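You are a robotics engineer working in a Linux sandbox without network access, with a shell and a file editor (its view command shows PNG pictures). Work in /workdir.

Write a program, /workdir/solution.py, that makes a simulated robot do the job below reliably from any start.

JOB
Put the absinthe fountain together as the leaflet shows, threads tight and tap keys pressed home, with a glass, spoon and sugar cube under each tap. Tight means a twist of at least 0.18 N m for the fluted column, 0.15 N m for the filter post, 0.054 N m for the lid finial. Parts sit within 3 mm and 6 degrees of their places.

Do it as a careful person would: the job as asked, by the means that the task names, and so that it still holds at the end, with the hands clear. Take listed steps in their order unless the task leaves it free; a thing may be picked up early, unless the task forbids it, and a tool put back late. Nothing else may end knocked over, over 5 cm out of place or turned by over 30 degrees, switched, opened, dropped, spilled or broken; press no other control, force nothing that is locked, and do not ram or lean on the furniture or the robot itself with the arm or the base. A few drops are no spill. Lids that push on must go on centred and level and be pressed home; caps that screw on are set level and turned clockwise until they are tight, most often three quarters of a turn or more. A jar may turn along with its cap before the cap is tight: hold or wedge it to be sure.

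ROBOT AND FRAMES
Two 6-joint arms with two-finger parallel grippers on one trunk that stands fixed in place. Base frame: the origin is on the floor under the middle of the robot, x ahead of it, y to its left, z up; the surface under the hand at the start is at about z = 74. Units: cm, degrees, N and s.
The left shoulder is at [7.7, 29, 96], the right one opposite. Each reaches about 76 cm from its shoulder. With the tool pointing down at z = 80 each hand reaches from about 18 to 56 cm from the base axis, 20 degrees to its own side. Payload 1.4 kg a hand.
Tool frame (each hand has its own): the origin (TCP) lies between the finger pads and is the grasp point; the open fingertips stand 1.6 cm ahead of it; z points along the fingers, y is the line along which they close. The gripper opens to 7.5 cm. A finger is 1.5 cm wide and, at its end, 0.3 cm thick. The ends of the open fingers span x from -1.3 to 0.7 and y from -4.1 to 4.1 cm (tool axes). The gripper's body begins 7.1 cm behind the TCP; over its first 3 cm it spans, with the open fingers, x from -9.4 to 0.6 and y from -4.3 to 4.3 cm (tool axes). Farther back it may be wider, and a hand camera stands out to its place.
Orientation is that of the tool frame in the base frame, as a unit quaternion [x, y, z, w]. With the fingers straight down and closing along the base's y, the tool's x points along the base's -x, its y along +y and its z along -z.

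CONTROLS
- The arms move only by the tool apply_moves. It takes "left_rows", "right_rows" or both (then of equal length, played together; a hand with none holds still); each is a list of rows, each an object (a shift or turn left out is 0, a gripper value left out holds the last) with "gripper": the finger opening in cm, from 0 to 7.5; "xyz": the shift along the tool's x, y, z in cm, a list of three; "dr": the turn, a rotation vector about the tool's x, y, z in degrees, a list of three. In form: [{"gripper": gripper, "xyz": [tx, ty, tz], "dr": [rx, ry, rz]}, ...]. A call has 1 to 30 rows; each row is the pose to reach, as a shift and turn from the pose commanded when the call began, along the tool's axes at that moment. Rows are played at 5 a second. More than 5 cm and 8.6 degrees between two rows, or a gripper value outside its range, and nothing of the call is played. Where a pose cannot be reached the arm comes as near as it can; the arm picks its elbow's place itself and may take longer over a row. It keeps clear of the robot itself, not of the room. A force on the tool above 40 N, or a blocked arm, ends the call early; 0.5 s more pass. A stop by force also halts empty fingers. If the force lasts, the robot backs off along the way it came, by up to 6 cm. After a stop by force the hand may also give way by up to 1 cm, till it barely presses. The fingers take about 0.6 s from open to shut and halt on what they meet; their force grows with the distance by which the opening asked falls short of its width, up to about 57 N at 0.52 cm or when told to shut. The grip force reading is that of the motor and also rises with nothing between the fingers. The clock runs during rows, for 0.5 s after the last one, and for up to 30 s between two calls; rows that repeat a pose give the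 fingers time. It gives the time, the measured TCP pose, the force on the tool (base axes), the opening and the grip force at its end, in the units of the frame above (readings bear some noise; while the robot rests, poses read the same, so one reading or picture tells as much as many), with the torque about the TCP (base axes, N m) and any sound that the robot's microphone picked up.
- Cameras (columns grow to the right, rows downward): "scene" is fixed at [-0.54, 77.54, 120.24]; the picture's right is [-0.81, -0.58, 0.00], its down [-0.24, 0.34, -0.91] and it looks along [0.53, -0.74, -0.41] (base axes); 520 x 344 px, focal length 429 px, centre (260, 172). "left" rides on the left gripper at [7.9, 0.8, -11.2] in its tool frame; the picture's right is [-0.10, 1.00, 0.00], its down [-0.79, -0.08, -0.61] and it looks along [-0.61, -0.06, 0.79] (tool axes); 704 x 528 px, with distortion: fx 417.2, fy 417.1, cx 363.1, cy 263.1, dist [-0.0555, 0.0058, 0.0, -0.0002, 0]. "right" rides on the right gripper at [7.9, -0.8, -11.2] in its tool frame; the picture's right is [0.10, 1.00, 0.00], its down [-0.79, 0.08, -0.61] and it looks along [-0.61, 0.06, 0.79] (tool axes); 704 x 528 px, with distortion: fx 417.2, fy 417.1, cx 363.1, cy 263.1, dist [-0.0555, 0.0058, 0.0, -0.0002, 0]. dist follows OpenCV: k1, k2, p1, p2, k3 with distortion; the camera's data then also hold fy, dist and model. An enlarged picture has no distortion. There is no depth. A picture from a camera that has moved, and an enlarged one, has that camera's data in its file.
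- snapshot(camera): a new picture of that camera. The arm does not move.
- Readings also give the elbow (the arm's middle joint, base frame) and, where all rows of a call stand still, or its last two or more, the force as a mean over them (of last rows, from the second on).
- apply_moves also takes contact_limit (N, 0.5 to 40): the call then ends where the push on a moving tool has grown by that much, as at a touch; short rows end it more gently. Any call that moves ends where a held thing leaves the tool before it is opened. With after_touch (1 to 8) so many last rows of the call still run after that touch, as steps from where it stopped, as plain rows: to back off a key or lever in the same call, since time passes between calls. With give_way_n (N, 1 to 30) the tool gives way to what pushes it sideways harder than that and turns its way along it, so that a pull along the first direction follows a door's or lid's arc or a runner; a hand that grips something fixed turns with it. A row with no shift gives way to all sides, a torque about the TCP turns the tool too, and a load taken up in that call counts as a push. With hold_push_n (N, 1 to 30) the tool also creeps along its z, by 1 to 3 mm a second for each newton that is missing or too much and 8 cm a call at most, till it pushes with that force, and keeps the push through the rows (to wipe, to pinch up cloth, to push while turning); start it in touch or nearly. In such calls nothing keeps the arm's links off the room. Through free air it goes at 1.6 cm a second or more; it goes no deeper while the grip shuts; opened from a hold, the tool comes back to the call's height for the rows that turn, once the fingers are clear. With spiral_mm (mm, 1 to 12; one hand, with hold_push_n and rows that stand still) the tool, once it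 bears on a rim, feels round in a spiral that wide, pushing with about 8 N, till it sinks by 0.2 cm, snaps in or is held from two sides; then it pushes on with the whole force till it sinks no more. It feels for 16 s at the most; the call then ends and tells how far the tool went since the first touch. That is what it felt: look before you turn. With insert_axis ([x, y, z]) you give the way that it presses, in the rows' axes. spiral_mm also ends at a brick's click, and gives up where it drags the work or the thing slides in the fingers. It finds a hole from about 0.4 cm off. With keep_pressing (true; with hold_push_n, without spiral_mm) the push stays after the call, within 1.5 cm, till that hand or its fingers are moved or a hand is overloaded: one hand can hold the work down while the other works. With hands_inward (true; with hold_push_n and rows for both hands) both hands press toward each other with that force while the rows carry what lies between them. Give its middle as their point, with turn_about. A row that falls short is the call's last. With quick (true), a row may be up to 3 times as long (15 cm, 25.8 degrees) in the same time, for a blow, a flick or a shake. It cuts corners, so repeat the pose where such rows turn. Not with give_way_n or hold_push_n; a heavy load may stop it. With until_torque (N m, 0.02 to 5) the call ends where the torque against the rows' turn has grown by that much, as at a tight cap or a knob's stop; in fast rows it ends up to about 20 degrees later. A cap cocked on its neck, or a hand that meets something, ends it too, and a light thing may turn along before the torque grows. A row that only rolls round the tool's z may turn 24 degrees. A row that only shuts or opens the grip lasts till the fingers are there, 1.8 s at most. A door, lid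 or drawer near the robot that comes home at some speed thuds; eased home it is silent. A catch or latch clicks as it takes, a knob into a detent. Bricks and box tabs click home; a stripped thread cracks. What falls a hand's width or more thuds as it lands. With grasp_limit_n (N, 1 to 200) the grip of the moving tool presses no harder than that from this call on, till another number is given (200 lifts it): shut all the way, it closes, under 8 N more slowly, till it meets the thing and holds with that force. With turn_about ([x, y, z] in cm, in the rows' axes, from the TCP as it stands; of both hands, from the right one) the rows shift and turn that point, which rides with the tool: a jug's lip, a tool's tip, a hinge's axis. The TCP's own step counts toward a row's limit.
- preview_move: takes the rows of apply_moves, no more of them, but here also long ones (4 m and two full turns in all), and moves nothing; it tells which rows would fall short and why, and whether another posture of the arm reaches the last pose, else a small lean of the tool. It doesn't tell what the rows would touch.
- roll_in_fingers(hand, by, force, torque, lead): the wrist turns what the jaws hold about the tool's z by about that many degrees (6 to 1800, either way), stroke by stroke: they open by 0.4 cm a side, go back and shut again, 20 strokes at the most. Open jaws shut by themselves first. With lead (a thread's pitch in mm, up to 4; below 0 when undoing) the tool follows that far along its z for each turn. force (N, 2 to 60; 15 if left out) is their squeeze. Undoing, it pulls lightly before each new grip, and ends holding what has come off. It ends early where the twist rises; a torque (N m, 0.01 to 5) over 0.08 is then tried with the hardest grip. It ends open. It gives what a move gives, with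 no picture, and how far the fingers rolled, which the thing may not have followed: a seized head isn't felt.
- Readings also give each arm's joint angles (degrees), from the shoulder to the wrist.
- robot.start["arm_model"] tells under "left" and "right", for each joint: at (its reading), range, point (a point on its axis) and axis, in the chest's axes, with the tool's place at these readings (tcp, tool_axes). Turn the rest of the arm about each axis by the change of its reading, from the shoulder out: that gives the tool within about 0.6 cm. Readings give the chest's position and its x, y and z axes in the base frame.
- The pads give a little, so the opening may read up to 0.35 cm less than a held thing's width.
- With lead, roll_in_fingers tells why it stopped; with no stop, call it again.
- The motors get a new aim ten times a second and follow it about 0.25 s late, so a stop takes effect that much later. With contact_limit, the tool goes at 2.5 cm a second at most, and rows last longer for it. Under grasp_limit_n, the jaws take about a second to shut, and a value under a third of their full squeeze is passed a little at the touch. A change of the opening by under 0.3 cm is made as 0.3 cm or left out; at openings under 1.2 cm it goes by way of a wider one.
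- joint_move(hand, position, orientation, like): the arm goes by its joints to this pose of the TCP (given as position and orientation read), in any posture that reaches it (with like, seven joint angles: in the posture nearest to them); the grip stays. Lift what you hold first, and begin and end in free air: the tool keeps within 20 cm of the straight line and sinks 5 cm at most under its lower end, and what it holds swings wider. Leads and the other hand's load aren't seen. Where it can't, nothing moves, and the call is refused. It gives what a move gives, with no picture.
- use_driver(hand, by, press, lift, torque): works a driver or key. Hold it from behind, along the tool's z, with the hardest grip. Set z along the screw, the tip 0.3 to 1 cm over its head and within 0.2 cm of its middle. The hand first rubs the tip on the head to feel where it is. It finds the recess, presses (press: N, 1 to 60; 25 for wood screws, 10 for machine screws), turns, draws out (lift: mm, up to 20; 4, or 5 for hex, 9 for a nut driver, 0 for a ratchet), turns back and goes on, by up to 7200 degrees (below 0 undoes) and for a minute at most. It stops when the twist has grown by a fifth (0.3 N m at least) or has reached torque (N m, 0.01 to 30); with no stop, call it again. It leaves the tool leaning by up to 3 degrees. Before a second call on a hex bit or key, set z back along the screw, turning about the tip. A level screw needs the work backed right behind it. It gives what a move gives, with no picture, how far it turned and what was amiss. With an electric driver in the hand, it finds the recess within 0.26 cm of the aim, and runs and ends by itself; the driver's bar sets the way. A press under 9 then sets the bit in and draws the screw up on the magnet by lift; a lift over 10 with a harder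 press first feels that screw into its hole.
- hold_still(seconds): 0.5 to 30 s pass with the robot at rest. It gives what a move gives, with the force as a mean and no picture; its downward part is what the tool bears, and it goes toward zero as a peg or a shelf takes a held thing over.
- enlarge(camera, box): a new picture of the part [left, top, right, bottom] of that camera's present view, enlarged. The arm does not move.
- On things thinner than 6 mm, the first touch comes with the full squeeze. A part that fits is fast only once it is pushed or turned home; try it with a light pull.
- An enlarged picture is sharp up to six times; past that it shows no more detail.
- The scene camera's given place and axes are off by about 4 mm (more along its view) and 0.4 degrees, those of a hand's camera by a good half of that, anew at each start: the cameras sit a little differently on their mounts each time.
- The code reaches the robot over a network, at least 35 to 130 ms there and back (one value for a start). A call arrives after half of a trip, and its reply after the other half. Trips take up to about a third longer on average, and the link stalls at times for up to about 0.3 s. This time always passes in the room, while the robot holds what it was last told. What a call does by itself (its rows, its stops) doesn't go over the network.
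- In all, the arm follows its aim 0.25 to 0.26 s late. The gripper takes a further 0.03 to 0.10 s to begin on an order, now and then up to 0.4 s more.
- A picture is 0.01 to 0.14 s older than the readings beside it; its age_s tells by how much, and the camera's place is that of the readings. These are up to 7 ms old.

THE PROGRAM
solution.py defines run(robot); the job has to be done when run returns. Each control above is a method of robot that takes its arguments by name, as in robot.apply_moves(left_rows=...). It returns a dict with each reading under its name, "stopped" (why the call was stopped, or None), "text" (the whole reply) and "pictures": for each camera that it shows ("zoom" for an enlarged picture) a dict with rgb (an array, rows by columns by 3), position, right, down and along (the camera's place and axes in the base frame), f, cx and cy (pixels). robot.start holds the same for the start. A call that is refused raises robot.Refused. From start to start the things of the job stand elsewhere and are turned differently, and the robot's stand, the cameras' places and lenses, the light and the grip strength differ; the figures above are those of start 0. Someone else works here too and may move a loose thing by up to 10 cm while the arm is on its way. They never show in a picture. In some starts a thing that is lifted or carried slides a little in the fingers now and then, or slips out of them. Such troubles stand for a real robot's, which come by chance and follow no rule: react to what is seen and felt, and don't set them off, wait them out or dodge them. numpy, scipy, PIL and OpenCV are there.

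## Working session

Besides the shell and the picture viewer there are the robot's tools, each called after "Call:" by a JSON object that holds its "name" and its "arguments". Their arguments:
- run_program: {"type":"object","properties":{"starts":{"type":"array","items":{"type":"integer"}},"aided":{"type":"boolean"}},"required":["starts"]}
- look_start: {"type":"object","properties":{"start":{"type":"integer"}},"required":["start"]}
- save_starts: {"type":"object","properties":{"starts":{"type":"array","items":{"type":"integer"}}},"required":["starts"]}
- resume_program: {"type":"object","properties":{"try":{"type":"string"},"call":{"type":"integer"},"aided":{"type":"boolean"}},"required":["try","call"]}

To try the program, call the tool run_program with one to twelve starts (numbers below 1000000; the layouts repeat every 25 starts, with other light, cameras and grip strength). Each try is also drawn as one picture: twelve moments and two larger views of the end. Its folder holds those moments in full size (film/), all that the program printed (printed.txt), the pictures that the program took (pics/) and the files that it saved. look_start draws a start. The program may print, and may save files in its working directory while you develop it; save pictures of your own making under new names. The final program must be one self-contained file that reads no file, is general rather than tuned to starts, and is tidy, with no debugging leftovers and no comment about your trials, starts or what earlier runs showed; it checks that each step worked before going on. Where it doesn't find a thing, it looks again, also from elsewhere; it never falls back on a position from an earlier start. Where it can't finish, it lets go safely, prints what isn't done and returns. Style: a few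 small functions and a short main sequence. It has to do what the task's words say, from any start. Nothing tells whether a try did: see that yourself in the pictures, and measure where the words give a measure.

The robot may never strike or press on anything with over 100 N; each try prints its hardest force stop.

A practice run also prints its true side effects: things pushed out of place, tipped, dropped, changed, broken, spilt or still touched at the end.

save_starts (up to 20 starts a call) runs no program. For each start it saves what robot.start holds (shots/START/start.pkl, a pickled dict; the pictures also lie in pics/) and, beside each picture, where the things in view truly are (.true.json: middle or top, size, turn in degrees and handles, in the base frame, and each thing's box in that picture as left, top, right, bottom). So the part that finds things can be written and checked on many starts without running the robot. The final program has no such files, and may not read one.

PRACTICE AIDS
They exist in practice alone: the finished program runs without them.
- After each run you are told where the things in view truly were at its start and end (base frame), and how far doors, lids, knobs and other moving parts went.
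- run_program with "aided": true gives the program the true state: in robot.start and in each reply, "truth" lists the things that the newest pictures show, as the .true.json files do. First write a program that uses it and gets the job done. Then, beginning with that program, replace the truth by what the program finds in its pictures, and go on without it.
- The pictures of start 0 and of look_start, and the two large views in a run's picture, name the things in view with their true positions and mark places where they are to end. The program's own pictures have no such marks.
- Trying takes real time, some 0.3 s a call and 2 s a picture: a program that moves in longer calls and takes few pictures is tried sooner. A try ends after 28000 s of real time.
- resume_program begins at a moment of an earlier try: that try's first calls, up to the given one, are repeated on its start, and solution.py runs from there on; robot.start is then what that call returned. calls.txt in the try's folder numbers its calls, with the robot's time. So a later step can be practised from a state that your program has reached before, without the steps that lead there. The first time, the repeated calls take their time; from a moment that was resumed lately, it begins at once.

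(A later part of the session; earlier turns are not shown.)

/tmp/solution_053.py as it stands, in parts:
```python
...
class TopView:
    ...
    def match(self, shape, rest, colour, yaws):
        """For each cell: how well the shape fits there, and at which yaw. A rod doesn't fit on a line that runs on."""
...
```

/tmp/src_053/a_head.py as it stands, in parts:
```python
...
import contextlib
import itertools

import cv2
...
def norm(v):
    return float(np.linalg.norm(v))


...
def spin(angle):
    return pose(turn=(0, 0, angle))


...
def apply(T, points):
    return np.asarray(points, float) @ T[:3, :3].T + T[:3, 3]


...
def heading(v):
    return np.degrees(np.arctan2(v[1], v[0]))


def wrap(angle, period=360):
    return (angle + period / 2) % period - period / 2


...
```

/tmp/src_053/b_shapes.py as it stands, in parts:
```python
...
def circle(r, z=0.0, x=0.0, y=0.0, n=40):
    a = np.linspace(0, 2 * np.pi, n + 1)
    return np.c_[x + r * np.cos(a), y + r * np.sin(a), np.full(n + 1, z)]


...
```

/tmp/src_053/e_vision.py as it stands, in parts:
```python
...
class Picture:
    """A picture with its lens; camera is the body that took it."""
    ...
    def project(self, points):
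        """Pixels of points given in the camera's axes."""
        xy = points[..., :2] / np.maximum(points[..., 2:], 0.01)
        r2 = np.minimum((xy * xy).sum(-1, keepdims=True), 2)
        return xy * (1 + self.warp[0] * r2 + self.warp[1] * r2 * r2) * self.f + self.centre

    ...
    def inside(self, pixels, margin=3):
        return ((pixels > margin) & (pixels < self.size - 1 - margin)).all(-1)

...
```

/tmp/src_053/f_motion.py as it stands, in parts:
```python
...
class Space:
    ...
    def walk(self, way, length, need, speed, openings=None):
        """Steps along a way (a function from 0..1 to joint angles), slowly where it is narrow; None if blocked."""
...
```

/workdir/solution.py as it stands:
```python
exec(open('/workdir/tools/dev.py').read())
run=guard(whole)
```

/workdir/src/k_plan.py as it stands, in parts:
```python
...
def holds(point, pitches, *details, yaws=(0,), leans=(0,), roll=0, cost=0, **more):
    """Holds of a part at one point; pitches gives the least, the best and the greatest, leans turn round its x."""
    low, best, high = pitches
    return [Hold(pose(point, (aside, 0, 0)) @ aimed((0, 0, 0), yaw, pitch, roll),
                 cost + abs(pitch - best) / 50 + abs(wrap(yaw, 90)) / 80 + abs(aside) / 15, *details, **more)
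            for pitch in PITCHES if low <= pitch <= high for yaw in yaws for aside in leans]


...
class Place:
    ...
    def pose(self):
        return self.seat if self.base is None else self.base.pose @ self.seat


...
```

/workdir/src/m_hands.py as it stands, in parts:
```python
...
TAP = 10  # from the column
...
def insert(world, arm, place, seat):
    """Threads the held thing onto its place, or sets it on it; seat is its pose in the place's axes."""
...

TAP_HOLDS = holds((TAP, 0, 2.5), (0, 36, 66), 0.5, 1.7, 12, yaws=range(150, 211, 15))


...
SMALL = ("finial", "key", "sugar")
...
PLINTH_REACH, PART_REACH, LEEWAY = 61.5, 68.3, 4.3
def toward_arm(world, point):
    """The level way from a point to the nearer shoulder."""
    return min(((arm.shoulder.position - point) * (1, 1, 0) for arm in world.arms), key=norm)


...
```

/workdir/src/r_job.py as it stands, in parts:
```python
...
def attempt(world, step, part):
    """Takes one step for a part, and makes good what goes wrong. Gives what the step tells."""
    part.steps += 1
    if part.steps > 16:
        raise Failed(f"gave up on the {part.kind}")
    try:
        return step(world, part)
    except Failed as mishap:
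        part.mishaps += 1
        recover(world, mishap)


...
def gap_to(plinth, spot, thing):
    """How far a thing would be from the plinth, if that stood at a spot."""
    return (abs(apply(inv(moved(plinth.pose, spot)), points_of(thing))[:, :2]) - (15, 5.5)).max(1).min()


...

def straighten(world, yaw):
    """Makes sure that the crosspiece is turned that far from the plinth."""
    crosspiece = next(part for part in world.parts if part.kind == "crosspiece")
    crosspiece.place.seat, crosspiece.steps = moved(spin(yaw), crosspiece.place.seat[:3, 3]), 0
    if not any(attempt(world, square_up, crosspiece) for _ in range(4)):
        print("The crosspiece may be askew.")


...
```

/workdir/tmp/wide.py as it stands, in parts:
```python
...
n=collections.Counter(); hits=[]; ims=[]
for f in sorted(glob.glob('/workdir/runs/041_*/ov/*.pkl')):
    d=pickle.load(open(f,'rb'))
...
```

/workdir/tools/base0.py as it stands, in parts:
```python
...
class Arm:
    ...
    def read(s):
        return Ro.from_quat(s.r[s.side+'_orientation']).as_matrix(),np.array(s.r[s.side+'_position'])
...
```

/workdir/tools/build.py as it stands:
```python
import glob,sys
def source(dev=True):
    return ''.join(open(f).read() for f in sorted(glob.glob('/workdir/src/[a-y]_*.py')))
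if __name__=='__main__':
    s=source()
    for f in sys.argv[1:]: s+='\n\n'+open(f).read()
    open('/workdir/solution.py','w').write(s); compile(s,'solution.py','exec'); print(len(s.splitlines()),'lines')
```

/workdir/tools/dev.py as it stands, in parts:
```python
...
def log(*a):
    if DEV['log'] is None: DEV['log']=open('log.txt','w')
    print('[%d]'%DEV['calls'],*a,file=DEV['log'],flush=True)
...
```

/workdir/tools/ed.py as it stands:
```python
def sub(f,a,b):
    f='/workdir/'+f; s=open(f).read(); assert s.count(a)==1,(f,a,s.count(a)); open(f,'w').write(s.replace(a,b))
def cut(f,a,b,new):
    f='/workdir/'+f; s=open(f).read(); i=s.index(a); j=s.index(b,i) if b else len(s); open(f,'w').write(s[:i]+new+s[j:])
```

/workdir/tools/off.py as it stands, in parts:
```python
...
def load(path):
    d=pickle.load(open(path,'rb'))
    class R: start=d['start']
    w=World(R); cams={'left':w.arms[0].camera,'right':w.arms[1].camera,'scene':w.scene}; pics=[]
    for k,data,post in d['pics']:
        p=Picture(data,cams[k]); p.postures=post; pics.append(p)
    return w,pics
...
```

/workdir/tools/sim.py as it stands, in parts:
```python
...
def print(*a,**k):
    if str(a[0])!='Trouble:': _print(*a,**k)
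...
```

View /workdir/runs/056_start58/film.png

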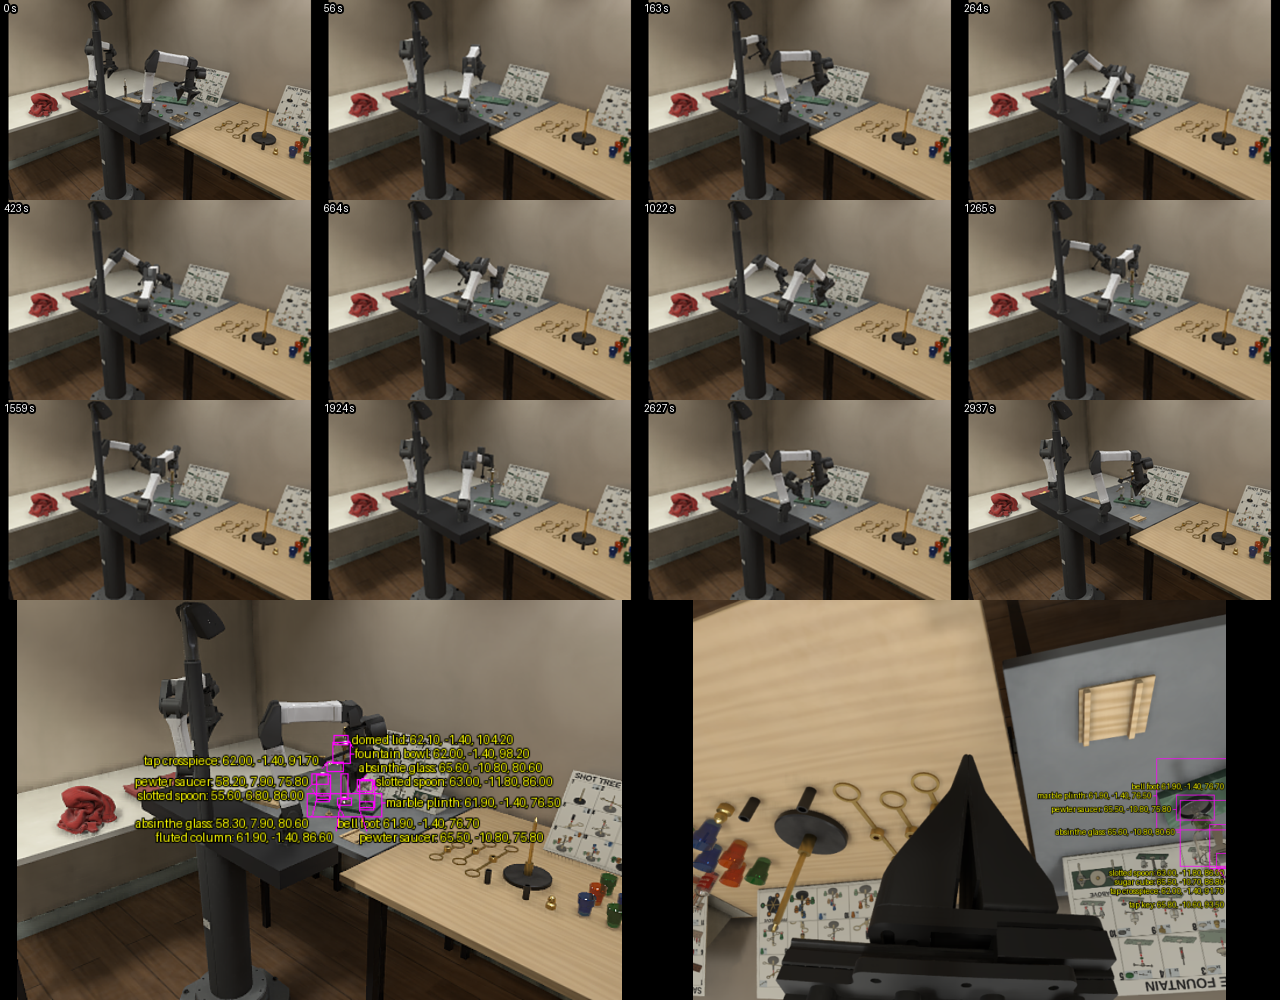

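```bash
cd /workdir; grep -a "TRUTH tap key" runs/056_start58/log.txt | tail -8; awk -F'[][]' '$2>=1245 && $2<=1290' runs/056_start58/log.txt | grep -av "TRUTH\|YAW" | cut -c1-140 | tail -42; echo; awk -F'[][]' '$2>=701 && $2<=740' runs/056_start58/log.txt | grep -av "TRUTH" | cut -c1-130 | tail -50
```

```text
[738]   TRUTH tap key [76.1, 35.7, 74.7] 31.0 103 [73.7, 75.7]
[791]   TRUTH tap key [76.1, 35.7, 74.7] 31.0 103 [73.7, 75.7]
[814]   TRUTH tap key [76.1, 35.7, 74.7] 31.0 103 [73.7, 75.7]
[855]   TRUTH tap key [76.1, 35.7, 74.7] 31.0 103 [73.7, 75.7]
[878]   TRUTH tap key [76.1, 35.7, 74.7] 31.0 103 [73.7, 75.7]
[906]   TRUTH tap key [76.1, 35.7, 74.7] 31.0 103 [73.7, 75.7]
[1088]   TRUTH tap key [76.1, 35.7, 74.7] 31.0 103 [73.7, 75.7]
[1179]   TRUTH tap key [41.5, -1.0, 74.7] 74.0 103 [73.7, 75.7]
[1262] align [-0.04  0.09 -0.1   0.01 -0.03  0.06]
[1263] slide right miss [-0.03  0.    0.31] 0.5deg (0.25, 0) F[-0.1 -0.7  0.8]
[1263] lower to 0.50 () got 0.82 lateral [0.01 0.01]
[1264] slide right miss [-0.03 -0.04 -0.4 ] 0.4deg (0.4, 0.7) F[-3.  -1.7  0.1]
[1264] lower to 0.50 (0.7, 0.4) got 0.09 lateral [-0.03  0.06]
[1266] grip right (3.2399999999999998,) -> 3.22 0.1N
[1267] slide right miss [ 0.06 -0.01 -0.2 ] 0.2deg (0.7,) F[ 2.   1.5 -0.1]
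[1269]   see right crosspiece 0.66/0.60 n=47 shift [ 0.04 -0.    0.02] turn 0.7
[1269]   see left crosspiece 0.63/0.61 n=132 shift [-0.    0.01 -0.  ] turn 0.2
[1269]   see right key 0.72/0.63 n=95 shift [ 0.06 -0.28 -0.11] turn 1.1
[1269]   see left key 0.69/0.67 n=102 shift [-0.08 -0.08 -0.03] turn 2.1
[1269] carry key off [-0.38  0.47 -1.91  0.03 -0.02  0.15]
[1270] CHECKPOINT key
[1270] detour need 2.0 3
[1272] travel right to [ 52.83  -9.2  104.06] miss [ 0.05  0.01 -0.41] 0.4deg
[1274] travel left to [54.8   6.68 93.41] miss [-0.15 -0.14 -0.03] 0.3deg
[1276]   see left crosspiece 0.76/0.71 n=58 shift [-0.08 -0.04  0.11] turn 0.1
[1276]   see right crosspiece 0.69/0.69 n=79 shift [0.05 0.17 0.16] turn 0.4
[1276]   see left key 0.71/0.56 n=119 shift [ 0.02 -0.08  0.05] turn 0.3
[1276]   see right key 0.77/0.72 n=96 shift [ 0.03 -0.02 -0.03] turn 0.9
[1277] slide left miss [-0.08 -0.24 -0.04] 0.4deg (1.0,) F[-1.4  0.4  1.1]
[1278] slide left miss [-0.03 -0.05 -0.08] 0.3deg (1.0,) F[-1.3  1.5  0.8]
[1279]   see left crosspiece 0.75/0.71 n=55 shift [-0.02 -0.04 -0.03] turn 0.1
[1279]   see left key 0.70/0.55 n=118 shift [ 0.   -0.03 -0.  ] turn 0.1
[1280] slide left miss [0.03 0.03 0.02] 0.3deg (1.0,) F[-2.1  0.4  1.9]
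[1281] TEXT heard: snap
[1281] grip left (0, 36) -> 4.55 32.9N
[1283] grip left (7.1,) -> 7.15 0.1N
[1284] slide left miss [ 0.11  0.1  -0.12] 0.5deg (0.7,) F[ 1.9 -0.8 -1.3]
[1286]   see left crosspiece 0.75/0.69 n=60 shift [-0.07 -0.02  0.  ] turn 0.1
[1286]   see right crosspiece 0.70/0.68 n=72 shift [-0.03  0.01  0.02] turn 0.1
[1286]   see left key 0.78/0.78 n=100 shift [-0.03 -0.02 -0.01] turn 4.8
[1286]   see right key 0.78/0.76 n=96 shift [-0.01 -0.03 -0.  ] turn 2.7
[1286] off key [ 0.   -0.15  2.27 -0.01 -0.01  0.01]
[1287] CHECKPOINT keydone
[1290]   see scene column 0.59/0.56 n=106 shift [ 0.   -0.   -0.01] turn 0.0
[1290]   see left column 0.00/0.00 n=0 shift [0. 0. 0.] turn 0.0
[1290]   see right column 0.66/0.65 n=57 shift [-0.13  0.05 -0.01] turn 0.2
[1290]   see scene crosspiece 0.56/0.55 n=273 shift [ 0.01 -0.01 -0.03] turn 0.2
[1290]   see left crosspiece 0.69/0.49 n=98 shift [ 0.01 -0.    0.01] turn 0.2
[1290]   see right crosspiece 0.47/0.28 n=182 shift [0.   0.   0.02] turn 0.0
[1290] skew -1.48

[705]   see right post 0.32/0.12 n=106 shift [ 0.05 -0.07 -0.03] turn 0.1
[705]   see left post 0.66/0.63 n=159 shift [ 0.02 -0.04 -0.15] turn 0.4
[705]   see right post 0.63/0.54 n=108 shift [ 0.01  0.35 -0.02] turn 0.2
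[705]   see left post 0.67/0.64 n=151 shift [-0.06 -0.27 -0.17] turn 0.5
[705]   see left post 0.67/0.65 n=159 shift [ 0.01 -0.03 -0.25] turn 0.3
[705]   see right post 0.31/0.11 n=107 shift [-0.08  0.    0.01] turn 0.2
[706] slide right miss [-0.03  0.09 -0.1 ] 0.4deg (1.0,) F[7.  2.5 2.5]
[707]   see right column 0.00/0.00 n=0 shift [0. 0. 0.] turn 0.0
[707]   see right post 0.65/0.53 n=143 shift [ 0.01 -0.05 -0.14] turn 0.2
[708] slide right miss [-0.13 -0.02 -0.06] 0.3deg (1.0,) F[-9.5 -5.3 -5.9]
[709] slide right miss [0.1  0.1  0.17] 0.2deg (1.0,) F[-13.8  -7.1  -6.8]
[710] slide right miss [-0.03 -0.07 -0.25] 0.5deg (1.0,) F[9.4 5.1 4.7]
[713] YAW {'post': 131.0}
[713] TORQUE [('right', 0.08)] None
[714] stroke Tz 0 h 0.910
[715] YAW {'post': 130.0}
[716] YAW {'post': 83.0}
[716] TORQUE [('right', 0.07)] None
[717] stroke Tz 0 h 0.893
[719] YAW {'post': 36.0}
[719] TORQUE [('right', 0.03)] None
[720] stroke Tz 0 h 0.877
[722] YAW {'post': -11.0}
[722] TORQUE [('right', 0.01)] None
[723] stroke Tz 0 h 0.860
[724] YAW {'post': -9.0}
[725] YAW {'post': -55.0}
[725] TORQUE [('right', -0.01)] None
[726] stroke Tz 0 h 0.843
[727] YAW {'post': -54.0}
[728] YAW {'post': -99.0}
[728] TORQUE [('right', 0.08)] None
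[729] stroke Tz 0 h 0.827
[731] YAW {'post': -146.0}
[731] TORQUE [('right', 0.09)] None
[732] stroke Tz 0 h 0.810
[734]   see left column 0.00/0.00 n=6 shift [0. 0. 0.] turn 0.0
[734]   see right column 0.00/0.00 n=0 shift [0. 0. 0.] turn 0.0
[734]   see left post 0.60/0.49 n=160 shift [-0.04  0.01 -0.09] turn 0.3
[734]   see right post 0.53/0.37 n=190 shift [-0.14 -0.11  0.03] turn 0.3
[735] YAW {'post': -144.0}
[736] YAW {'post': 170.0}
[736] TORQUE [('right', 0.05)] None
[737] stroke Tz 0 h 0.756
[738] YAW {'post': 168.0}
[738] stroke FAILED missed the post
[738] MISHAP missed the post ['attempt', 'mount', 'mount', 'screw', '<genexpr>', 'stroke']
[739] grip right (3.6,) -> 3.59 0.0N
[740]   see scene plinth 0.66/0.64 n=307 shift [ 0.01 -0.02  0.22] turn 0.1
[740] plan_strokes right pitch 36 arc [ -60 -108]
```

```bash
cd /workdir && for r in runs/053_start*; do echo -n "$r: "; ls $r | tr '\n' ' ' | cut -c1-100; echo; done | head -2; grep -a -m3 "" runs/056_start58/calls.txt | cut -c1-200; sed -n '728,739p' runs/056_start58/calls.txt | cut -c1-200; cat tmp/t10.py; cat tools/trace_s.py 2>/dev/null | head -30
```

```text
runs/053_start111: calls.txt film film.png pics printed.txt solution.py 

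1 1.9 s apply_moves
2 3.9 s apply_moves
3 4.8 s apply_moves
728 1197.4 s apply_moves
729 1200.5 s apply_moves
730 1201.9 s apply_moves
731 1205.7 s apply_moves
732 1208.7 s apply_moves
733 1208.9 s enlarge
734 1209.0 s enlarge
735 1210.5 s apply_moves
736 1213.5 s apply_moves
737 1216.8 s apply_moves
738 1219.0 s apply_moves
739 1220.2 s apply_moves
import json,glob,numpy as np
P={111:(59.4,-3.7,-94.5),112:(49,7,-90),113:(56.5,-13.7,-90),114:(41.4,6.9,-95),115:(43.3,-7.3,-89),116:(44.8,4.6,-90),117:(44,2,-90),118:(48.9,2,-90),119:(44,-8,-90),120:(52.5,-7,-92)}
for s,(x,y,a) in P.items():
    u=np.array([np.cos(np.radians(a)),np.sin(np.radians(a)),0])
    fs=sorted(glob.glob(f'runs/053_start{s}/pics/*_zoom.json'),key=lambda f:int(f.split('/')[-1].split('_')[0]))
    ds=[json.load(open(f)) for f in fs]
    hand=[np.linalg.norm(np.array(d['position'])-(x,y,90))<60 for d in ds]
    # the pinch holds the hand rolled by 90 degrees: its camera's right is near vertical
    for p in (np.array([x,y,93.5])-10*u,np.array([x,y,93.5])+10*u):
        def off(d):
            v=p-d['position']; z=v@d['along']
            px=np.array([v@d['right'],v@d['down']])/z*d['f']+(d['cx'],d['cy'])
            return np.linalg.norm(px-(352,264))*z/d['f'] if z>0 else 99
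        hit=[i for i,d in enumerate(ds) if hand[i] and abs(d['right'][2])>.8 and np.linalg.norm(p-d['position'])<26 and off(d)<3]
        print(fs[hit[-1]][:-4]+'png')
# practice only: opens the fingers on the way, to exercise the recovery code
STRESS={25:['knop','lid','sugar','spoon'],27:['column','key','saucer'],28:['foot','post','finial','spoon'],
        30:['crosspiece','gasket','sugar'],32:['column','knop','key'],34:['crosspiece','post','finial']}
_m=__import__('re').search(r'start(\d+)$',os.getcwd()); DROPS=list(STRESS.get(int(_m.group(1)),[])) if _m else []
_rs=np.random.default_rng(int(_m.group(1)) if _m else 0)
_follow_s=Arm.follow
def follow_s(arm,path,*a,**k):
    if arm.held is not None and arm.held.kind in DROPS and len(path)>9 and any(f.name=='travel' for f in traceback.extract_stack()):
        DROPS.remove(arm.held.kind); n=int(_rs.integers(2,9))
        _follow_s(arm,path[:n]); log('STRESS drop',arm.held.kind,'from',arm.held.position,'rows',n)
        arm.play([arm.command]*3,min(WIDE,arm.opening+2.5))
        raise Lost(arm.held,"a thing slipped from the fingers")
    return _follow_s(arm,path,*a,**k)
Arm.follow=follow_s
traced('skew',lambda r,*a:'%.2f'%r)
traced('square_up',lambda r,*a:'%s'%r)
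```

```bash
cd /workdir && awk -F'[][]' '$2>=1290 && $2<=1325' runs/056_start58/log.txt | grep -av "TRUTH\|see " | cut -c1-140 | head -30; ls runs/056_start58/pics | tail -3; ls runs/056_start58/pics | grep -c true; for s in 8 33 58 83; do grep -aE "square_up|skew" runs/056_start$s/log.txt | tr '\n' ' '; echo; done
```

```text
[1290] skew -1.48
[1292] travel left to [ 24.  42. 103.] miss [-0.09 -0.2  -0.12] 0.4deg
[1293] travel right to [ 38.98   4.24 100.38] miss [ 0.07 -0.24  0.01] 0.1deg
[1294] travel left to [56.32 10.35 96.37] miss [-0.01  0.08 -0.02] 0.4deg
[1297] slide left miss [ 0.02 -0.01  0.02] 0.2deg (1.0,) F[-11.4   2.3  -2.9]
[1299] slide left miss [-0.11 -0.09  0.05] 0.2deg (1.0,) F[-2.9  1.  -0.4]
[1300] slide left miss [-0.03 -0.08  0.13] 0.2deg (1.0,) F[ 6.3 -1.9  0.9]
[1301] YAW {'column': -139.0}
[1301] grip left (0, 12) -> 1.61 12.5N
[1304] skew -1.79
[1305] slide left miss [0.24 0.1  0.01] 0.3deg (0.25,) F[ 2.5  0.4 -0.1]
[1308] skew -1.67
[1309] YAW {'crosspiece': -69.0, 'column': -138.0, 'finial': 18.0}
[1309] slide left miss [0.4 0.2 0. ] 0.4deg (0.25,) F[ 3.8 -0.2  0.6]
[1312] skew -1.01
[1313] YAW {'lid': -13.0, 'column': -137.0, 'finial': 19.0}
[1313] slide left miss [ 0.4   0.24 -0.02] 0.8deg (0.25,) F[ 3.5  0.7 -0.1]
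[1316] skew -0.29
[1318] grip left (3.7,) -> 3.74 0.1N
[1319] slide left miss [ 0.05 -0.2  -0.03] 0.1deg (0.7,) F[ 2.8 -0.8 -0.1]
[1319] square_up False
[1322] skew -0.38
[1322] square_up True
[1322] next_move key right fit pitch 18 merit -0.2 to goal
[1324] travel left to [ 24.  42. 103.] miss [-0.1 -0.1 -0.1] 0.3deg
992_zoom.png
993_zoom.json
993_zoom.png
0
[496] skew 0.01 [496] square_up True [1046] skew -4.18 [1058] skew -4.52 [1062] skew -4.25 [1066] skew -3.90 [1070] skew -2.16 [1074] skew -1.54 [1078] skew -1.08 [1082] square_up False [1085] skew -0.78 [1085] square_up True [1139] skew 0.50 [1139] square_up True 
[529] skew 0.32 [529] square_up True [1086] skew -1.47 [1099] skew -1.85 [1103] skew -1.76 [1107] skew -1.58 [1111] skew -1.38 [1115] skew -1.05 [1119] skew -0.62 [1122] square_up False [1125] skew -0.54 [1125] square_up True [1180] skew 0.27 [1180] square_up True 
[598] skew 0.16 [598] square_up True [1290] skew -1.48 [1304] skew -1.79 [1308] skew -1.67 [1312] skew -1.01 [1316] skew -0.29 [1319] square_up False [1322] skew -0.38 [1322] square_up True [1378] skew 1.40 [1394] skew 1.56 [1398] skew 1.46 [1402] skew 1.29 [1406] skew 1.08 [1410] skew 0.69 [1413] square_up False [1416] skew 0.66 [1416] square_up True 
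[505] skew 0.40 [505] square_up True [1080] skew 1.99 [1093] skew 1.65 [1097] skew 1.60 [1101] skew 1.51 [1105] skew 1.23 [1109] skew 0.95 [1113] skew 0.59 [1116] square_up False [1119] skew 0.65 [1119] square_up True [1168] skew 0.96 [1168] square_up True 
```

```bash
cd /workdir && python3 - <<'E'
import glob,re
out=[]
for f in sorted(glob.glob('runs/04[1-9]_*/log.txt')+glob.glob('runs/05*/log.txt')):
    cross={};keys={}
    for l in open(f,errors='ignore'):
        m=re.match(r'\[(\d+)\]\s+TRUTH (tap key|tap crosspiece) \[([-\d.]+), ([-\d.]+), ([\d.]+)\] ([-\d.]+)',l)
        if not m: continue
        n,k,x,y,z,a=m.groups()
        if k=='tap crosspiece' and float(z)>91: cross[n]=float(a)
        if k=='tap key' and 93.3<float(z)<93.65 and n in cross: keys[round(float(y)/8)]=round((float(a)-cross[n]+90)%180-90)
    if keys: out.append(f[5:-8].replace('_start',':')+str(list(keys.values())))
print(' '.join(out))
E
python3 tools/build.py && python3 -m pyflakes solution.py 2>/dev/null | head; awk 'length>130' solution.py | wc -l; diff /tmp/solution_053.py solution.py
```

```text
2557 lines
3
1658a1659
>     + holds((0, 0, 7.7), (30, 33, 33), 0.35, 2.6, 30, 1.0, True, cost=3, short=True)
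1866,1867c1867,1868
<     earlier = parts_before(world, thing)
<     return bool(earlier) and ease(world, thing, earlier) < np.clip(ease(world, thing, []) - 0.5, -1.2, -0.5)
---
>     earlier, now = parts_before(world, thing), ease(world, thing, [])
>     return bool(earlier) and now > -9 and ease(world, thing, earlier) < np.clip(now - 0.5, -1.2, -0.5)
2277a2279,2326
> # ---------------------------------------------------------------- drawing things into reach
> 
> SMALL = ("finial", "key", "sugar")
> # How far from a shoulder the plinth and a small part may be, and how far the plinth may be shifted.
> PLINTH_REACH, PART_REACH, LEEWAY = 61.5, 68.3, 4.3
> 
> 
> def toward_arm(world, point):
>     """The level way from a point to the nearer shoulder."""
>     return min(((arm.shoulder.position - point) * (1, 1, 0) for arm in world.arms), key=norm)
> 
> 
> def pulls(thing, point, shift, pitches, rolls, *details):
>     """Holds at a point of a thing from which it can be drawn along a shift."""
>     back = inv(ground(thing.shape, thing.pose))
>     return [Hold(back @ aimed(point, heading(-shift) + yaw, pitch, roll), abs(yaw) / 30 + abs(wrap(roll, 90)) / 40, *details,
>                  use="grab") for yaw, pitch, roll in itertools.product(range(-30, 31, 10), pitches, rolls)]
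> 
> 
> def drag(world, thing, shift, choices, push=0):
>     """Draws a thing over the table, and finds where it has got to. The aim leads by as much as the arm gives way."""
>     free = ways(spaces_for(world, [thing]), thing, pose(shift) @ thing.pose, itertools.product(world.arms, choices), 0)
>     arm = reach_round(world, thing, [hold for _, hold in free])
>     arm.grip(0, arm.hold.squeeze)
>     start, lead = arm.tool.pose, 0
>     for _ in range(6):
>         arm.slide(pose(lead * shift) @ start, 0.4, push)
>         share = (arm.tool.pose - start)[:3, 3] @ shift / (shift @ shift)
>         if share > 0.92:
>             break
>         lead = min(lead + 1 - share, 1 + 4 / norm(shift))
>     thing.put(None, pose(share * shift) @ thing.pose, LOOSE)
>     draw_back(arm, arm.hold.opening)
>     find_again(world, thing)
> 
> 
> def rake_in(world, part):
>     """Draws a small part nearer with the flat of the shut fingers."""
>     points, shift = points_of(part), 6 * unit(toward_arm(world, part.centre))
>     top = np.r_[part.centre[:2], points[:, 2].max() + 0.3]
>     drag(world, part, shift, pulls(part, top, shift, PITCHES[12:18], (90, -90, 75, -75, 60, -60), 1.3, 0, 20, 0, True), 2)
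> 
> 
> def haul(world, plinth, shift):
>     """Draws the plinth along by its stud."""
>     drag(world, plinth, shift, pulls(plinth, plinth.position + 3.8 * UP, shift, PITCHES[14:23], [0], 0.8, 0.78, 50, 2.6))
> 
> 
2345a2395,2396
>     if part.kind in SMALL and part.parent is None and norm(toward_arm(world, part.centre)) > PART_REACH and part.steps < 8:
>         return rake_in(world, part)
2431a2483,2500
> def gap_to(plinth, spot, thing):
>     """How far a thing would be from the plinth, if that stood at a spot."""
>     return (abs(apply(inv(moved(plinth.pose, spot)), points_of(thing))[:, :2]) - (15, 5.5)).max(1).min()
> 
> 
> def bring_near(world, plinth):
>     """Draws the plinth a little nearer, if the fountain's top would be out of reach. Small parts make way for it."""
>     far, large = norm(toward_arm(world, plinth.position)), [t for t in world.things[1:] if t.kind not in SMALL]
>     spot = min(plinth.position + circle(min(far - PLINTH_REACH + 1.5, LEEWAY), n=48),
>                key=lambda p: norm(toward_arm(world, p)) - 2 * min(1.5, *(gap_to(plinth, p, t) for t in large)))
>     for _ in range(8 if far > PLINTH_REACH else 0):
>         shift = (spot - plinth.position) * (1, 1, 0)
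>         near = [part for part in world.loose if part.kind in SMALL and gap_to(plinth, spot, part) < 2]
>         if norm(shift) < 0.9:
>             break
>         attempt(world, fetch, near[0]) if near else attempt(world, lambda *both: haul(*both, shift), plinth)
> 
> 
2460a2530
>     bring_near(world, world.plinth)
```

```bash
cd /workdir && export OMP_NUM_THREADS=1 OPENBLAS_NUM_THREADS=1 && sed -n 1,130p src/e_vision.py | grep -n "class Picture" -A28 | head -40; grep -n "class Fit" -A50 src/e_vision.py; ls runs/056_start58/ov | grep -E "^(126[89]|127[569]|128[56]|129[56]|1298|137[45])" | tr '\n' ' '; python3 tools/mont.py tmp/k58.png 4 0.5 $(for n in 1268 1269 1275 1276 1285 1286 1295 1296; do ls runs/056_start58/ov/$n.jpg; done)
```

```text
5:class Picture:
6-    """A picture with its lens; camera is the body that took it."""
7-
8-    def __init__(self, data, camera):
9-        self.rgb, self.camera, self.f = data["rgb"], camera, data["f"]
10-        self.centre, self.warp = np.array([data["cx"], data["cy"]]) - 0.5, data.get("dist", (0, 0))[:2]
11-        self.size, self.slopes = np.array(self.rgb.shape[1::-1]), None
12-
13-    def project(self, points):
14-        """Pixels of points given in the camera's axes."""
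15-        xy = points[..., :2] / np.maximum(points[..., 2:], 0.01)
16-        r2 = np.minimum((xy * xy).sum(-1, keepdims=True), 2)
17-        return xy * (1 + self.warp[0] * r2 + self.warp[1] * r2 * r2) * self.f + self.centre
18-
19-    def rays(self, pixels):
20-        seen = xy = (np.asarray(pixels, float) - self.centre) / self.f
21-        for _ in range(5):
22-            r2 = (xy * xy).sum(-1, keepdims=True)
23-            xy = seen / (1 + self.warp[0] * r2 + self.warp[1] * r2 * r2)
24-        return np.concatenate([xy, np.ones_like(xy[..., :1])], -1)
25-
26-    def inside(self, pixels, margin=3):
27-        return ((pixels > margin) & (pixels < self.size - 1 - margin)).all(-1)
28-
29-    def find_slopes(self, image=None, blur=0.9):
30-        image = np.log(self.rgb + np.float32(25)) if image is None else image
31-        image = cv2.GaussianBlur(image, (0, 0), blur)
32-        self.slopes = [np.int16(cv2.Sobel(image, cv2.CV_32F, *d, scale=2000)) for d in ((1, 0), (0, 1))]
33-        self.grain = 40 + 2 * np.median(np.hypot(*[s[::4, ::4] for s in self.slopes]))
81:class Fit:
82-    """Fits a shape that is expected at T (camera axes), with covariance cov of its twist.
83-
84-    Of its edge points, count are in view; score is the share of them that the picture bears out, and least is that
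85-    share in the worst level direction.
86-    """
87-
88-    def __init__(self, picture, shape, T, cov, blockers=(), rounds=3):
89-        self.pose, self.twist, self.count, self.score, self.least = T, np.zeros(6), 0, 0.0, 0.0
90-        depth = max(apply(T, shape.middle)[2], 5)
91-        tight = max(0.6, 0.018 * picture.f / depth)
92-        prior = np.linalg.inv(cov + 1e-8 * np.eye(6))
93-        for step in range(rounds):
94-            pixels, normals, J = visible_edges(picture, shape, self.pose, blockers)
95-            if len(J) < 12:
96-                self.count, self.score = 0, 0.0
97-                return
98-            doubt = np.sqrt(((J @ cov) * J).sum(1).mean())
99-            reach = 5 * tight + min(110, 3.5 * doubt * (1, 0.15, 0)[min(step, 2)])
100-            offsets = np.linspace(-reach, reach, 2 * int(min(reach / 0.7, 45)) + 1)
101-            table, raw = picture.edge_strength(pixels, normals, offsets)
102-            start = self.twist
103-            if step < 2 and doubt > tight * (1, 6)[step]:
104-                self.twist = best_twist(table, offsets, J, start, cov if step == 0 else cov * 0.03 + np.outer(start, start))
105-            self.settle(table, raw, offsets, J, start, prior, tight)
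106-            self.pose = T @ twist(self.twist)
107-        floor = np.diag(np.square([0.25, 0.25, 0.25, 0, 0, 0]))
108-        sight = unit(inv(self.pose)[:3, 3] - shape.middle)
109-        floor[3:, 3:] = (0.012 + 0.15 * depth / picture.f) ** 2 * np.eye(3) + (0.008 * depth) ** 2 * np.outer(sight, sight)
110-        floor = adjoint(pose(shape.middle)) @ floor @ adjoint(pose(shape.middle)).T
111-        damping = np.linalg.inv(np.eye(6) + self.weight @ floor)
112-        self.weight, self.pull = damping @ self.weight, damping @ self.pull
113-
114-    def settle(self, table, raw, offsets, J, start, prior, tight):
115-        """Draws the model's edges to the nearest clear ridges of the table."""
116-        left, mid, right = raw[:, :-2], raw[:, 1:-1], raw[:, 2:]
117-        pitch = offsets[1] - offsets[0]
118-        ridges = offsets[1:-1] + pitch * np.clip((left - right) / (2 * (left + right - 2 * mid) - 1e-9), -0.5, 0.5)
119-        clear = table[:, 1:-1] ** 2 * ((mid > left) & (mid >= right))
120-        for width in max(tight, pitch * 0.6) * np.array([2.5, 1.8, 1.3, 1, 1, 1]):
121-            share = clear * np.exp(-0.5 * ((ridges - (J @ (self.twist - start))[:, None]) / width) ** 2)
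122-            total = share.sum(1)
123-            goal = (share * ridges).sum(1) / (total + 1e-9) + J @ start
124-            trust = total / (total + 0.12)
125-            weighted = J.T * trust * min(1, 40 / len(J)) / tight ** 2
126-            self.weight, self.pull = weighted @ J, weighted @ goal
127-            self.twist = np.linalg.solve(self.weight + prior, self.pull)
128-        level = J[:, 3:5]
129-        self.count, self.score = len(J), trust.mean()
130-        self.least = np.linalg.eigvals(np.linalg.solve(level.T @ level + np.eye(2), level.T * trust @ level)).real.min()
1269.jpg 1269.pkl 1276.jpg 1276.pkl 1279.jpg 1279.pkl 1286.jpg 1286.pkl 1296.jpg 1296.pkl 1298.jpg 1298.pkl 1375.jpg 1375.pkl ls: cannot access 'runs/056_start58/ov/1268.jpg': No such file or directory
ls: cannot access 'runs/056_start58/ov/1275.jpg': No such file or directory
ls: cannot access 'runs/056_start58/ov/1285.jpg': No such file or directory
ls: cannot access 'runs/056_start58/ov/1295.jpg': No such file or directory
```

View /workdir/tmp/k58.png

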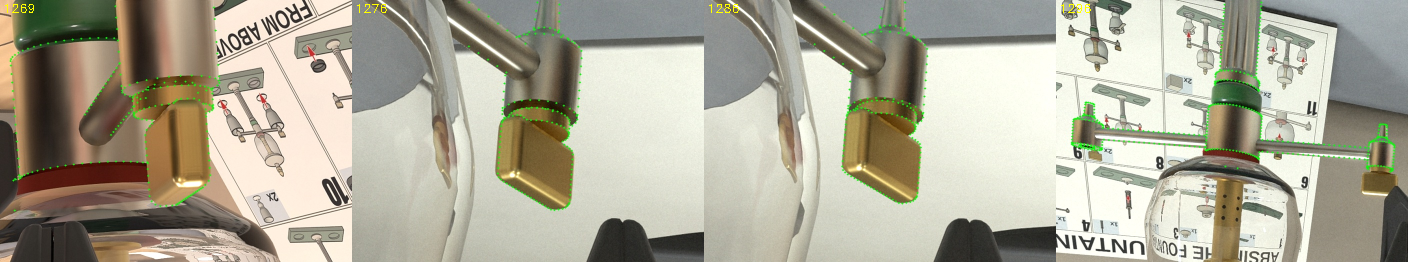

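```bash
cd /workdir && export OMP_NUM_THREADS=1 OPENBLAS_NUM_THREADS=1 && cat > tmp/t14.py <<'E'
exec(open('/workdir/tools/lib.py').read())
import re
for run in sorted(glob.glob('/workdir/runs/056_*')+glob.glob('/workdir/runs/047_*')):
    ns=[int(m) for m in re.findall(r'\[(\d+)\] off key',open(run+'/log.txt',errors='ignore').read())]
    out=[]
    for n in ns:
        try: d=pickle.load(open(run+'/ov/%04d.pkl'%n,'rb'))
        except Exception: continue
        cam=type('C',(),{})(); cam.grey=np.ones(3)*128
        p=Picture(dict(rgb=cv2.imdecode(d['jpg'],1),f=d['f'],cx=d['centre'][0]+.5,cy=d['centre'][1]+.5),cam)
        K=[f for f in d['fits'] if f[0]=='key'][-1]; C=[f for f in d['fits'] if f[0]=='crosspiece'][-1][1]
        side=np.sign(apply(inv(C),K[1][:3,3])[0]); T=C@pose((10*side,0,1.8))
        r=[]
        for y0 in (-8,0,8):
            f=Fit(p,SHAPES['key'],T@spin(y0),np.diag(np.square([.3,.3,10,.04,.04,.05])),[(SHAPES['crosspiece'],C)])
            r.append('%.0f'%wrap(heading((inv(C)@f.pose)[:3,0]),180))
        out.append('/'.join(r))
    print(run[14:],out)
E
timeout 100 python3 tmp/t14.py; for s in 58; do ls runs/056_start$s/pics | sort -V | tail -8 | tr '\n' ' '; done
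```

```text
047_start75 ['-2/-2/-2', '2/2/2']
047_start78 ['-4/-4/-4', '1/1/1']
047_start79 ['-3/-2/-2', '2/2/2']
047_start84 ['-2/-2/-2', '1/1/1']
047_start86 ['-5/-5/-5', '-2/-2/-2']
047_start88 ['3/3/3', '3/3/3']
047_start89 ['-2/-1/-2', '1/1/1']
047_start90 ['-2/-2/-2', '6/6/6']
047_start91 ['-4/-4/-4', '4/4/4']
047_start92 ['-3/-3/-3', '1/1/1']
047_start93 ['-4/-4/-4', '1/1/1']
047_start94 ['4/4/5', '4/4/4']
056_start33 ['2/2/2', '-3/-3/-3']
056_start58 ['2/2/2', '-4/-4/-4']
056_start8 ['-1/2/2', '-5/-5/-5']
056_start83 ['2/2/2', '-4/-4/-4']
1833_zoom.json 1833_zoom.png 1835_zoom.json 1835_zoom.png 1838_zoom.json 1838_zoom.png 1840_zoom.json 1840_zoom.png 
```

```bash
cd /workdir && export OMP_NUM_THREADS=1 OPENBLAS_NUM_THREADS=1 && cat > tmp/t15.py <<'E'
exec(open('/workdir/tools/lib.py').read())
run='/workdir/runs/056_start58'; tiles=[]; P=np.array([58.2,7.9,94.2])
for f in sorted(glob.glob(run+'/ov/*.pkl')):
    n=int(f[-8:-4])
    if n<1276: continue
    d=pickle.load(open(f,'rb')); c=[x for x in d['fits'] if x[0]=='crosspiece']
    if d['cam']=='scene': continue
    C=c[-1][1] if c else next((T for k,T in d['fits'][-1][3] if k=='crosspiece'),None)
    if C is None: continue
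    side=np.sign(apply(inv(C),apply(inv(d['pose']),P))[0]); T=C@pose((10*side,0,1.8))
    cam=type('C',(),{})(); cam.grey=np.ones(3)*128
    im=cv2.imdecode(d['jpg'],1); p=Picture(dict(rgb=im,f=d['f'],cx=d['centre'][0]+.5,cy=d['centre'][1]+.5),cam)
    m=apply(T,(0,0,2)); u=p.project(m); r=int(1.8*p.f/m[2])
    if m[2]<3 or not p.inside(u,r*.6) or r<25: continue
    fit=Fit(p,SHAPES['key'],T,np.diag(np.square([.3,.3,10,.1,.1,.1])),[(SHAPES['crosspiece'],C)])
    a=wrap(heading((inv(C)@fit.pose)[:3,0]),180); v=heading(apply(inv(T),(0,0,0)))
    t=cv2.resize(cv2.getRectSubPix(im[:,:,::-1].copy(),(2*r,2*r),tuple(u)),(150,150)); cv2.putText(t,'%d %s %.0f %.2f'%(n,d['cam'][0],a,fit.score),(2,12),0,.45,(0,255,255)); tiles.append(t)
tiles=tiles[:40]; tiles+=[np.zeros_like(tiles[0])]*(-len(tiles)%10)
cv2.imwrite('/workdir/tmp/k58.png',np.vstack([np.hstack(tiles[i:i+10]) for i in range(0,len(tiles),10)]))
E
timeout 100 python3 tmp/t15.py
```

```text
(no output)
```

View /workdir/tmp/k58.png

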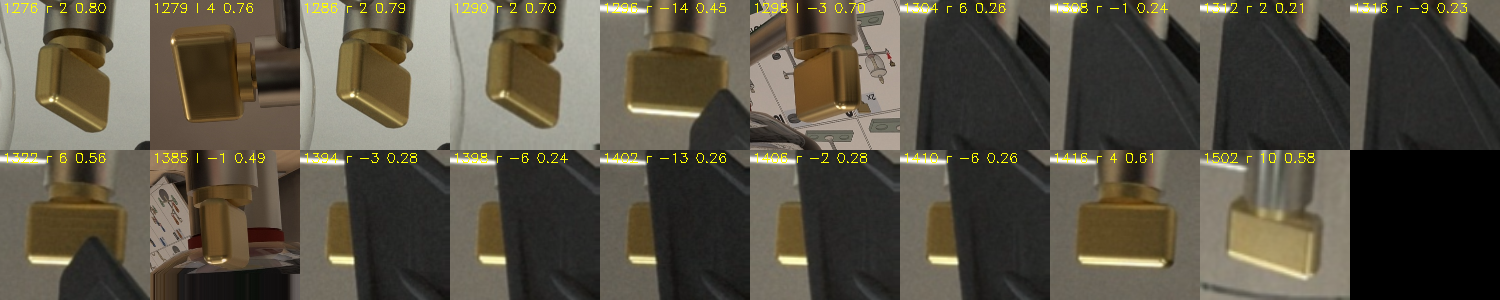

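```bash
cd /workdir && export OMP_NUM_THREADS=1 OPENBLAS_NUM_THREADS=1 && awk -F'[][]' '$2>=1378 && $2<=1416' runs/056_start58/log.txt | grep -av "TRUTH\|see " | cut -c1-120 | head -24; cat > tmp/t16.py <<'E'
exec(open('/workdir/tools/lib.py').read())
import re
for run in sorted(glob.glob('/workdir/runs/056_*')):
    txt=open(run+'/log.txt',errors='ignore').read(); out=[]
    for n,name in re.findall(r'\[(\d+)\] grip (\w+) \(0, 12\)',txt):
        k=max(int(f[-8:-4]) for f in glob.glob(run+'/ov/*.pkl') if int(f[-8:-4])<=int(n))
        d=pickle.load(open(run+'/ov/%04d.pkl'%k,'rb')); C=[f for f in d['fits'] if f[0]=='crosspiece'][-1][1]
        y=inv(C)[:3,:3]@np.array([1,0,0]); eye=inv(C)[:3,3]
        out.append((n,name,d['cam'],'fingers across by %.0f'%wrap(heading(y)-90,180),eye.round(0).tolist()))
    print(run[14:],out)
E
timeout 60 python3 tmp/t16.py
```

```text
[1378] skew 1.40
[1379] travel left to [ 24.  42. 103.] miss [-0.04 -0.2  -0.15] 0.3deg
[1379] detour need 2.0 4
[1382] travel right to [46.29  6.3  98.67] miss [ 0.14 -0.26 -0.12] 0.3deg
[1383] travel left to [56.96 11.34 96.03] miss [-0.04  0.11  0.03] 0.7deg
[1386] slide left miss [-0.14 -0.13  0.06] 0.4deg (1.0,) F[-2.5  0.4 -0.8]
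[1388] slide left miss [ 0.02 -0.14  0.04] 0.2deg (1.0,) F[-4.   0.3  0. ]
[1389] slide left miss [ 0.06 -0.09  0.17] 0.3deg (1.0,) F[14.4 -1.5  0.9]
[1390] slide left miss [-0.04 -0.05 -0.03] 0.2deg (1.0,) F[-0.5 -0.2  0.3]
[1391] YAW {'lid': -11.0}
[1391] grip left (0, 12) -> 1.69 10.6N
[1394] skew 1.56
[1395] slide left miss [-0.2  -0.09  0.04] 0.7deg (0.25,) F[ 6.3 -0.6  2.6]
[1398] skew 1.46
[1399] slide left miss [-0.39 -0.16 -0.03] 1.2deg (0.25,) F[-5.6  0.2  0.8]
[1402] skew 1.29
[1403] YAW {'lid': -12.0}
[1403] slide left miss [-0.56 -0.25  0.06] 1.1deg (0.25,) F[ 4.1 -0.8  2.5]
[1406] skew 1.08
[1407] YAW {'crosspiece': -68.0}
[1407] slide left miss [-0.66 -0.29 -0.06] 1.5deg (0.25,) F[-13.1  -0.3  -0.4]
[1410] skew 0.69
[1412] grip left (3.7,) -> 3.69 0.0N
[1413] slide left miss [ 0.02 -0.05 -0.23] 0.5deg (0.7,) F[ 0.9 -0.1 -1. ]
056_start33 [('1096', 'left', 'left', 'fingers across by -4', [27.0, -1.0, 5.0])]
056_start58 [('1301', 'left', 'left', 'fingers across by 26', [24.0, 7.0, 7.0]), ('1391', 'left', 'left', 'fingers across by -3', [26.0, -1.0, 5.0])]
056_start8 [('1055', 'left', 'left', 'fingers across by -3', [26.0, -1.0, 5.0])]
056_start83 [('1090', 'left', 'left', 'fingers across by -4', [26.0, -1.0, 5.0])]
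```

```bash
cd /workdir && export OMP_NUM_THREADS=1 OPENBLAS_NUM_THREADS=1 && python3 - <<'E'
import sys; sys.path.insert(0,'tools')
from ed import *
sub('src/m_hands.py','''TAP_HOLDS = holds((TAP, 0, 2.5), (0, 36, 66), 0.5, 1.7, 12, yaws=range(150, 211, 15))
''','''# Fingers that come in at a slant may catch a key's paddle.
TAP_HOLDS = (holds((TAP, 0, 2.5), (0, 36, 66), 0.5, 1.7, 12, yaws=(165, 180, 195))
             + holds((TAP, 0, 2.5), (0, 36, 66), 0.5, 1.7, 12, yaws=(150, 210), cost=5))
''')
sub('src/a_head.py','import itertools\n','import functools\nimport itertools\n')
sub('src/r_job.py','part.steps > 16','part.steps > 20')
cut('src/r_job.py','def bring_near(','def straighten(','''def nearer_spot(world, plinth):
    """The spot close by where the plinth is best in reach, and clear of all but small parts."""
    length = min(norm(toward_arm(world, plinth.position)) - PLINTH_REACH + 1.5, LEEWAY)
    large = [thing for thing in world.things[1:] if thing.kind not in SMALL]
    return min(plinth.position + circle(length, n=48),
               key=lambda p: norm(toward_arm(world, p)) - 2 * min(1.5, *(gap_to(plinth, p, thing) for thing in large)))


def bring_near(world, plinth):
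    """Draws the plinth a little nearer, if the fountain's top would be out of reach. Small parts make way for it."""
    if norm(toward_arm(world, plinth.position)) < PLINTH_REACH:
        return
    spot = nearer_spot(world, plinth)
    for _ in range(8):
        shift = (spot - plinth.position) * (1, 1, 0)
        near = [part for part in world.loose if part.kind in SMALL and gap_to(plinth, spot, part) < 2]
        if norm(shift) < 0.9:
            return
        if near:
            attempt(world, fetch, near[0])
        else:
            attempt(world, functools.partial(haul, shift=shift), plinth)


''')
E
(SKEW=1 timeout 150 python3 tools/sim.py 8 2>&1 | tail -3 | cut -c1-400) & (SKEW=1 timeout 150 python3 tools/sim.py 1 2>&1 | tail -3 | cut -c1-400); wait
python3 tools/build.py && python3 -c "
import ast,builtins
s=open('solution.py').read(); ns={}; exec(compile(s,'s','exec'),ns)
t=ast.parse(s); bound={n.id for n in ast.walk(t) if isinstance(n,ast.Name) and isinstance(n.ctx,ast.Store)}|{a.arg for a in ast.walk(t) if isinstance(a,ast.arg)}|{n.name for n in ast.walk(t) if isinstance(n,(ast.FunctionDef,ast.ExceptHandler))}
print('undefined:',{n.id for n in ast.walk(t) if isinstance(n,ast.Name)}-bound-set(ns)-set(dir(builtins)))"; grep -cE "open\(|exec\(|truth" solution.py; cp solution.py /tmp/solution_057.py; cp -r src /tmp/src_057
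```

```text
1 OK 45s post:l22/-6> key:lG/-4> spoo:r72/-2>x2
8 OK 53s key:rG/-4> DRAG plinth [-3.7 -2.1  0. ] right p46 y30 x [-0.62 -0.36 -0.69] slack 24 tip [66.4  0.6 77. ] ; post:l22/-5> DRAG key [-6.  -0.5  0. ] left p33 y15 x [ 0.25 -0.97 -0.  ] slack 13 tip [78.6 35.7 75. ] ; key:lG/-4> key:r-25/-3> suga:r74/-3>
2571 lines
undefined: set()
0
```

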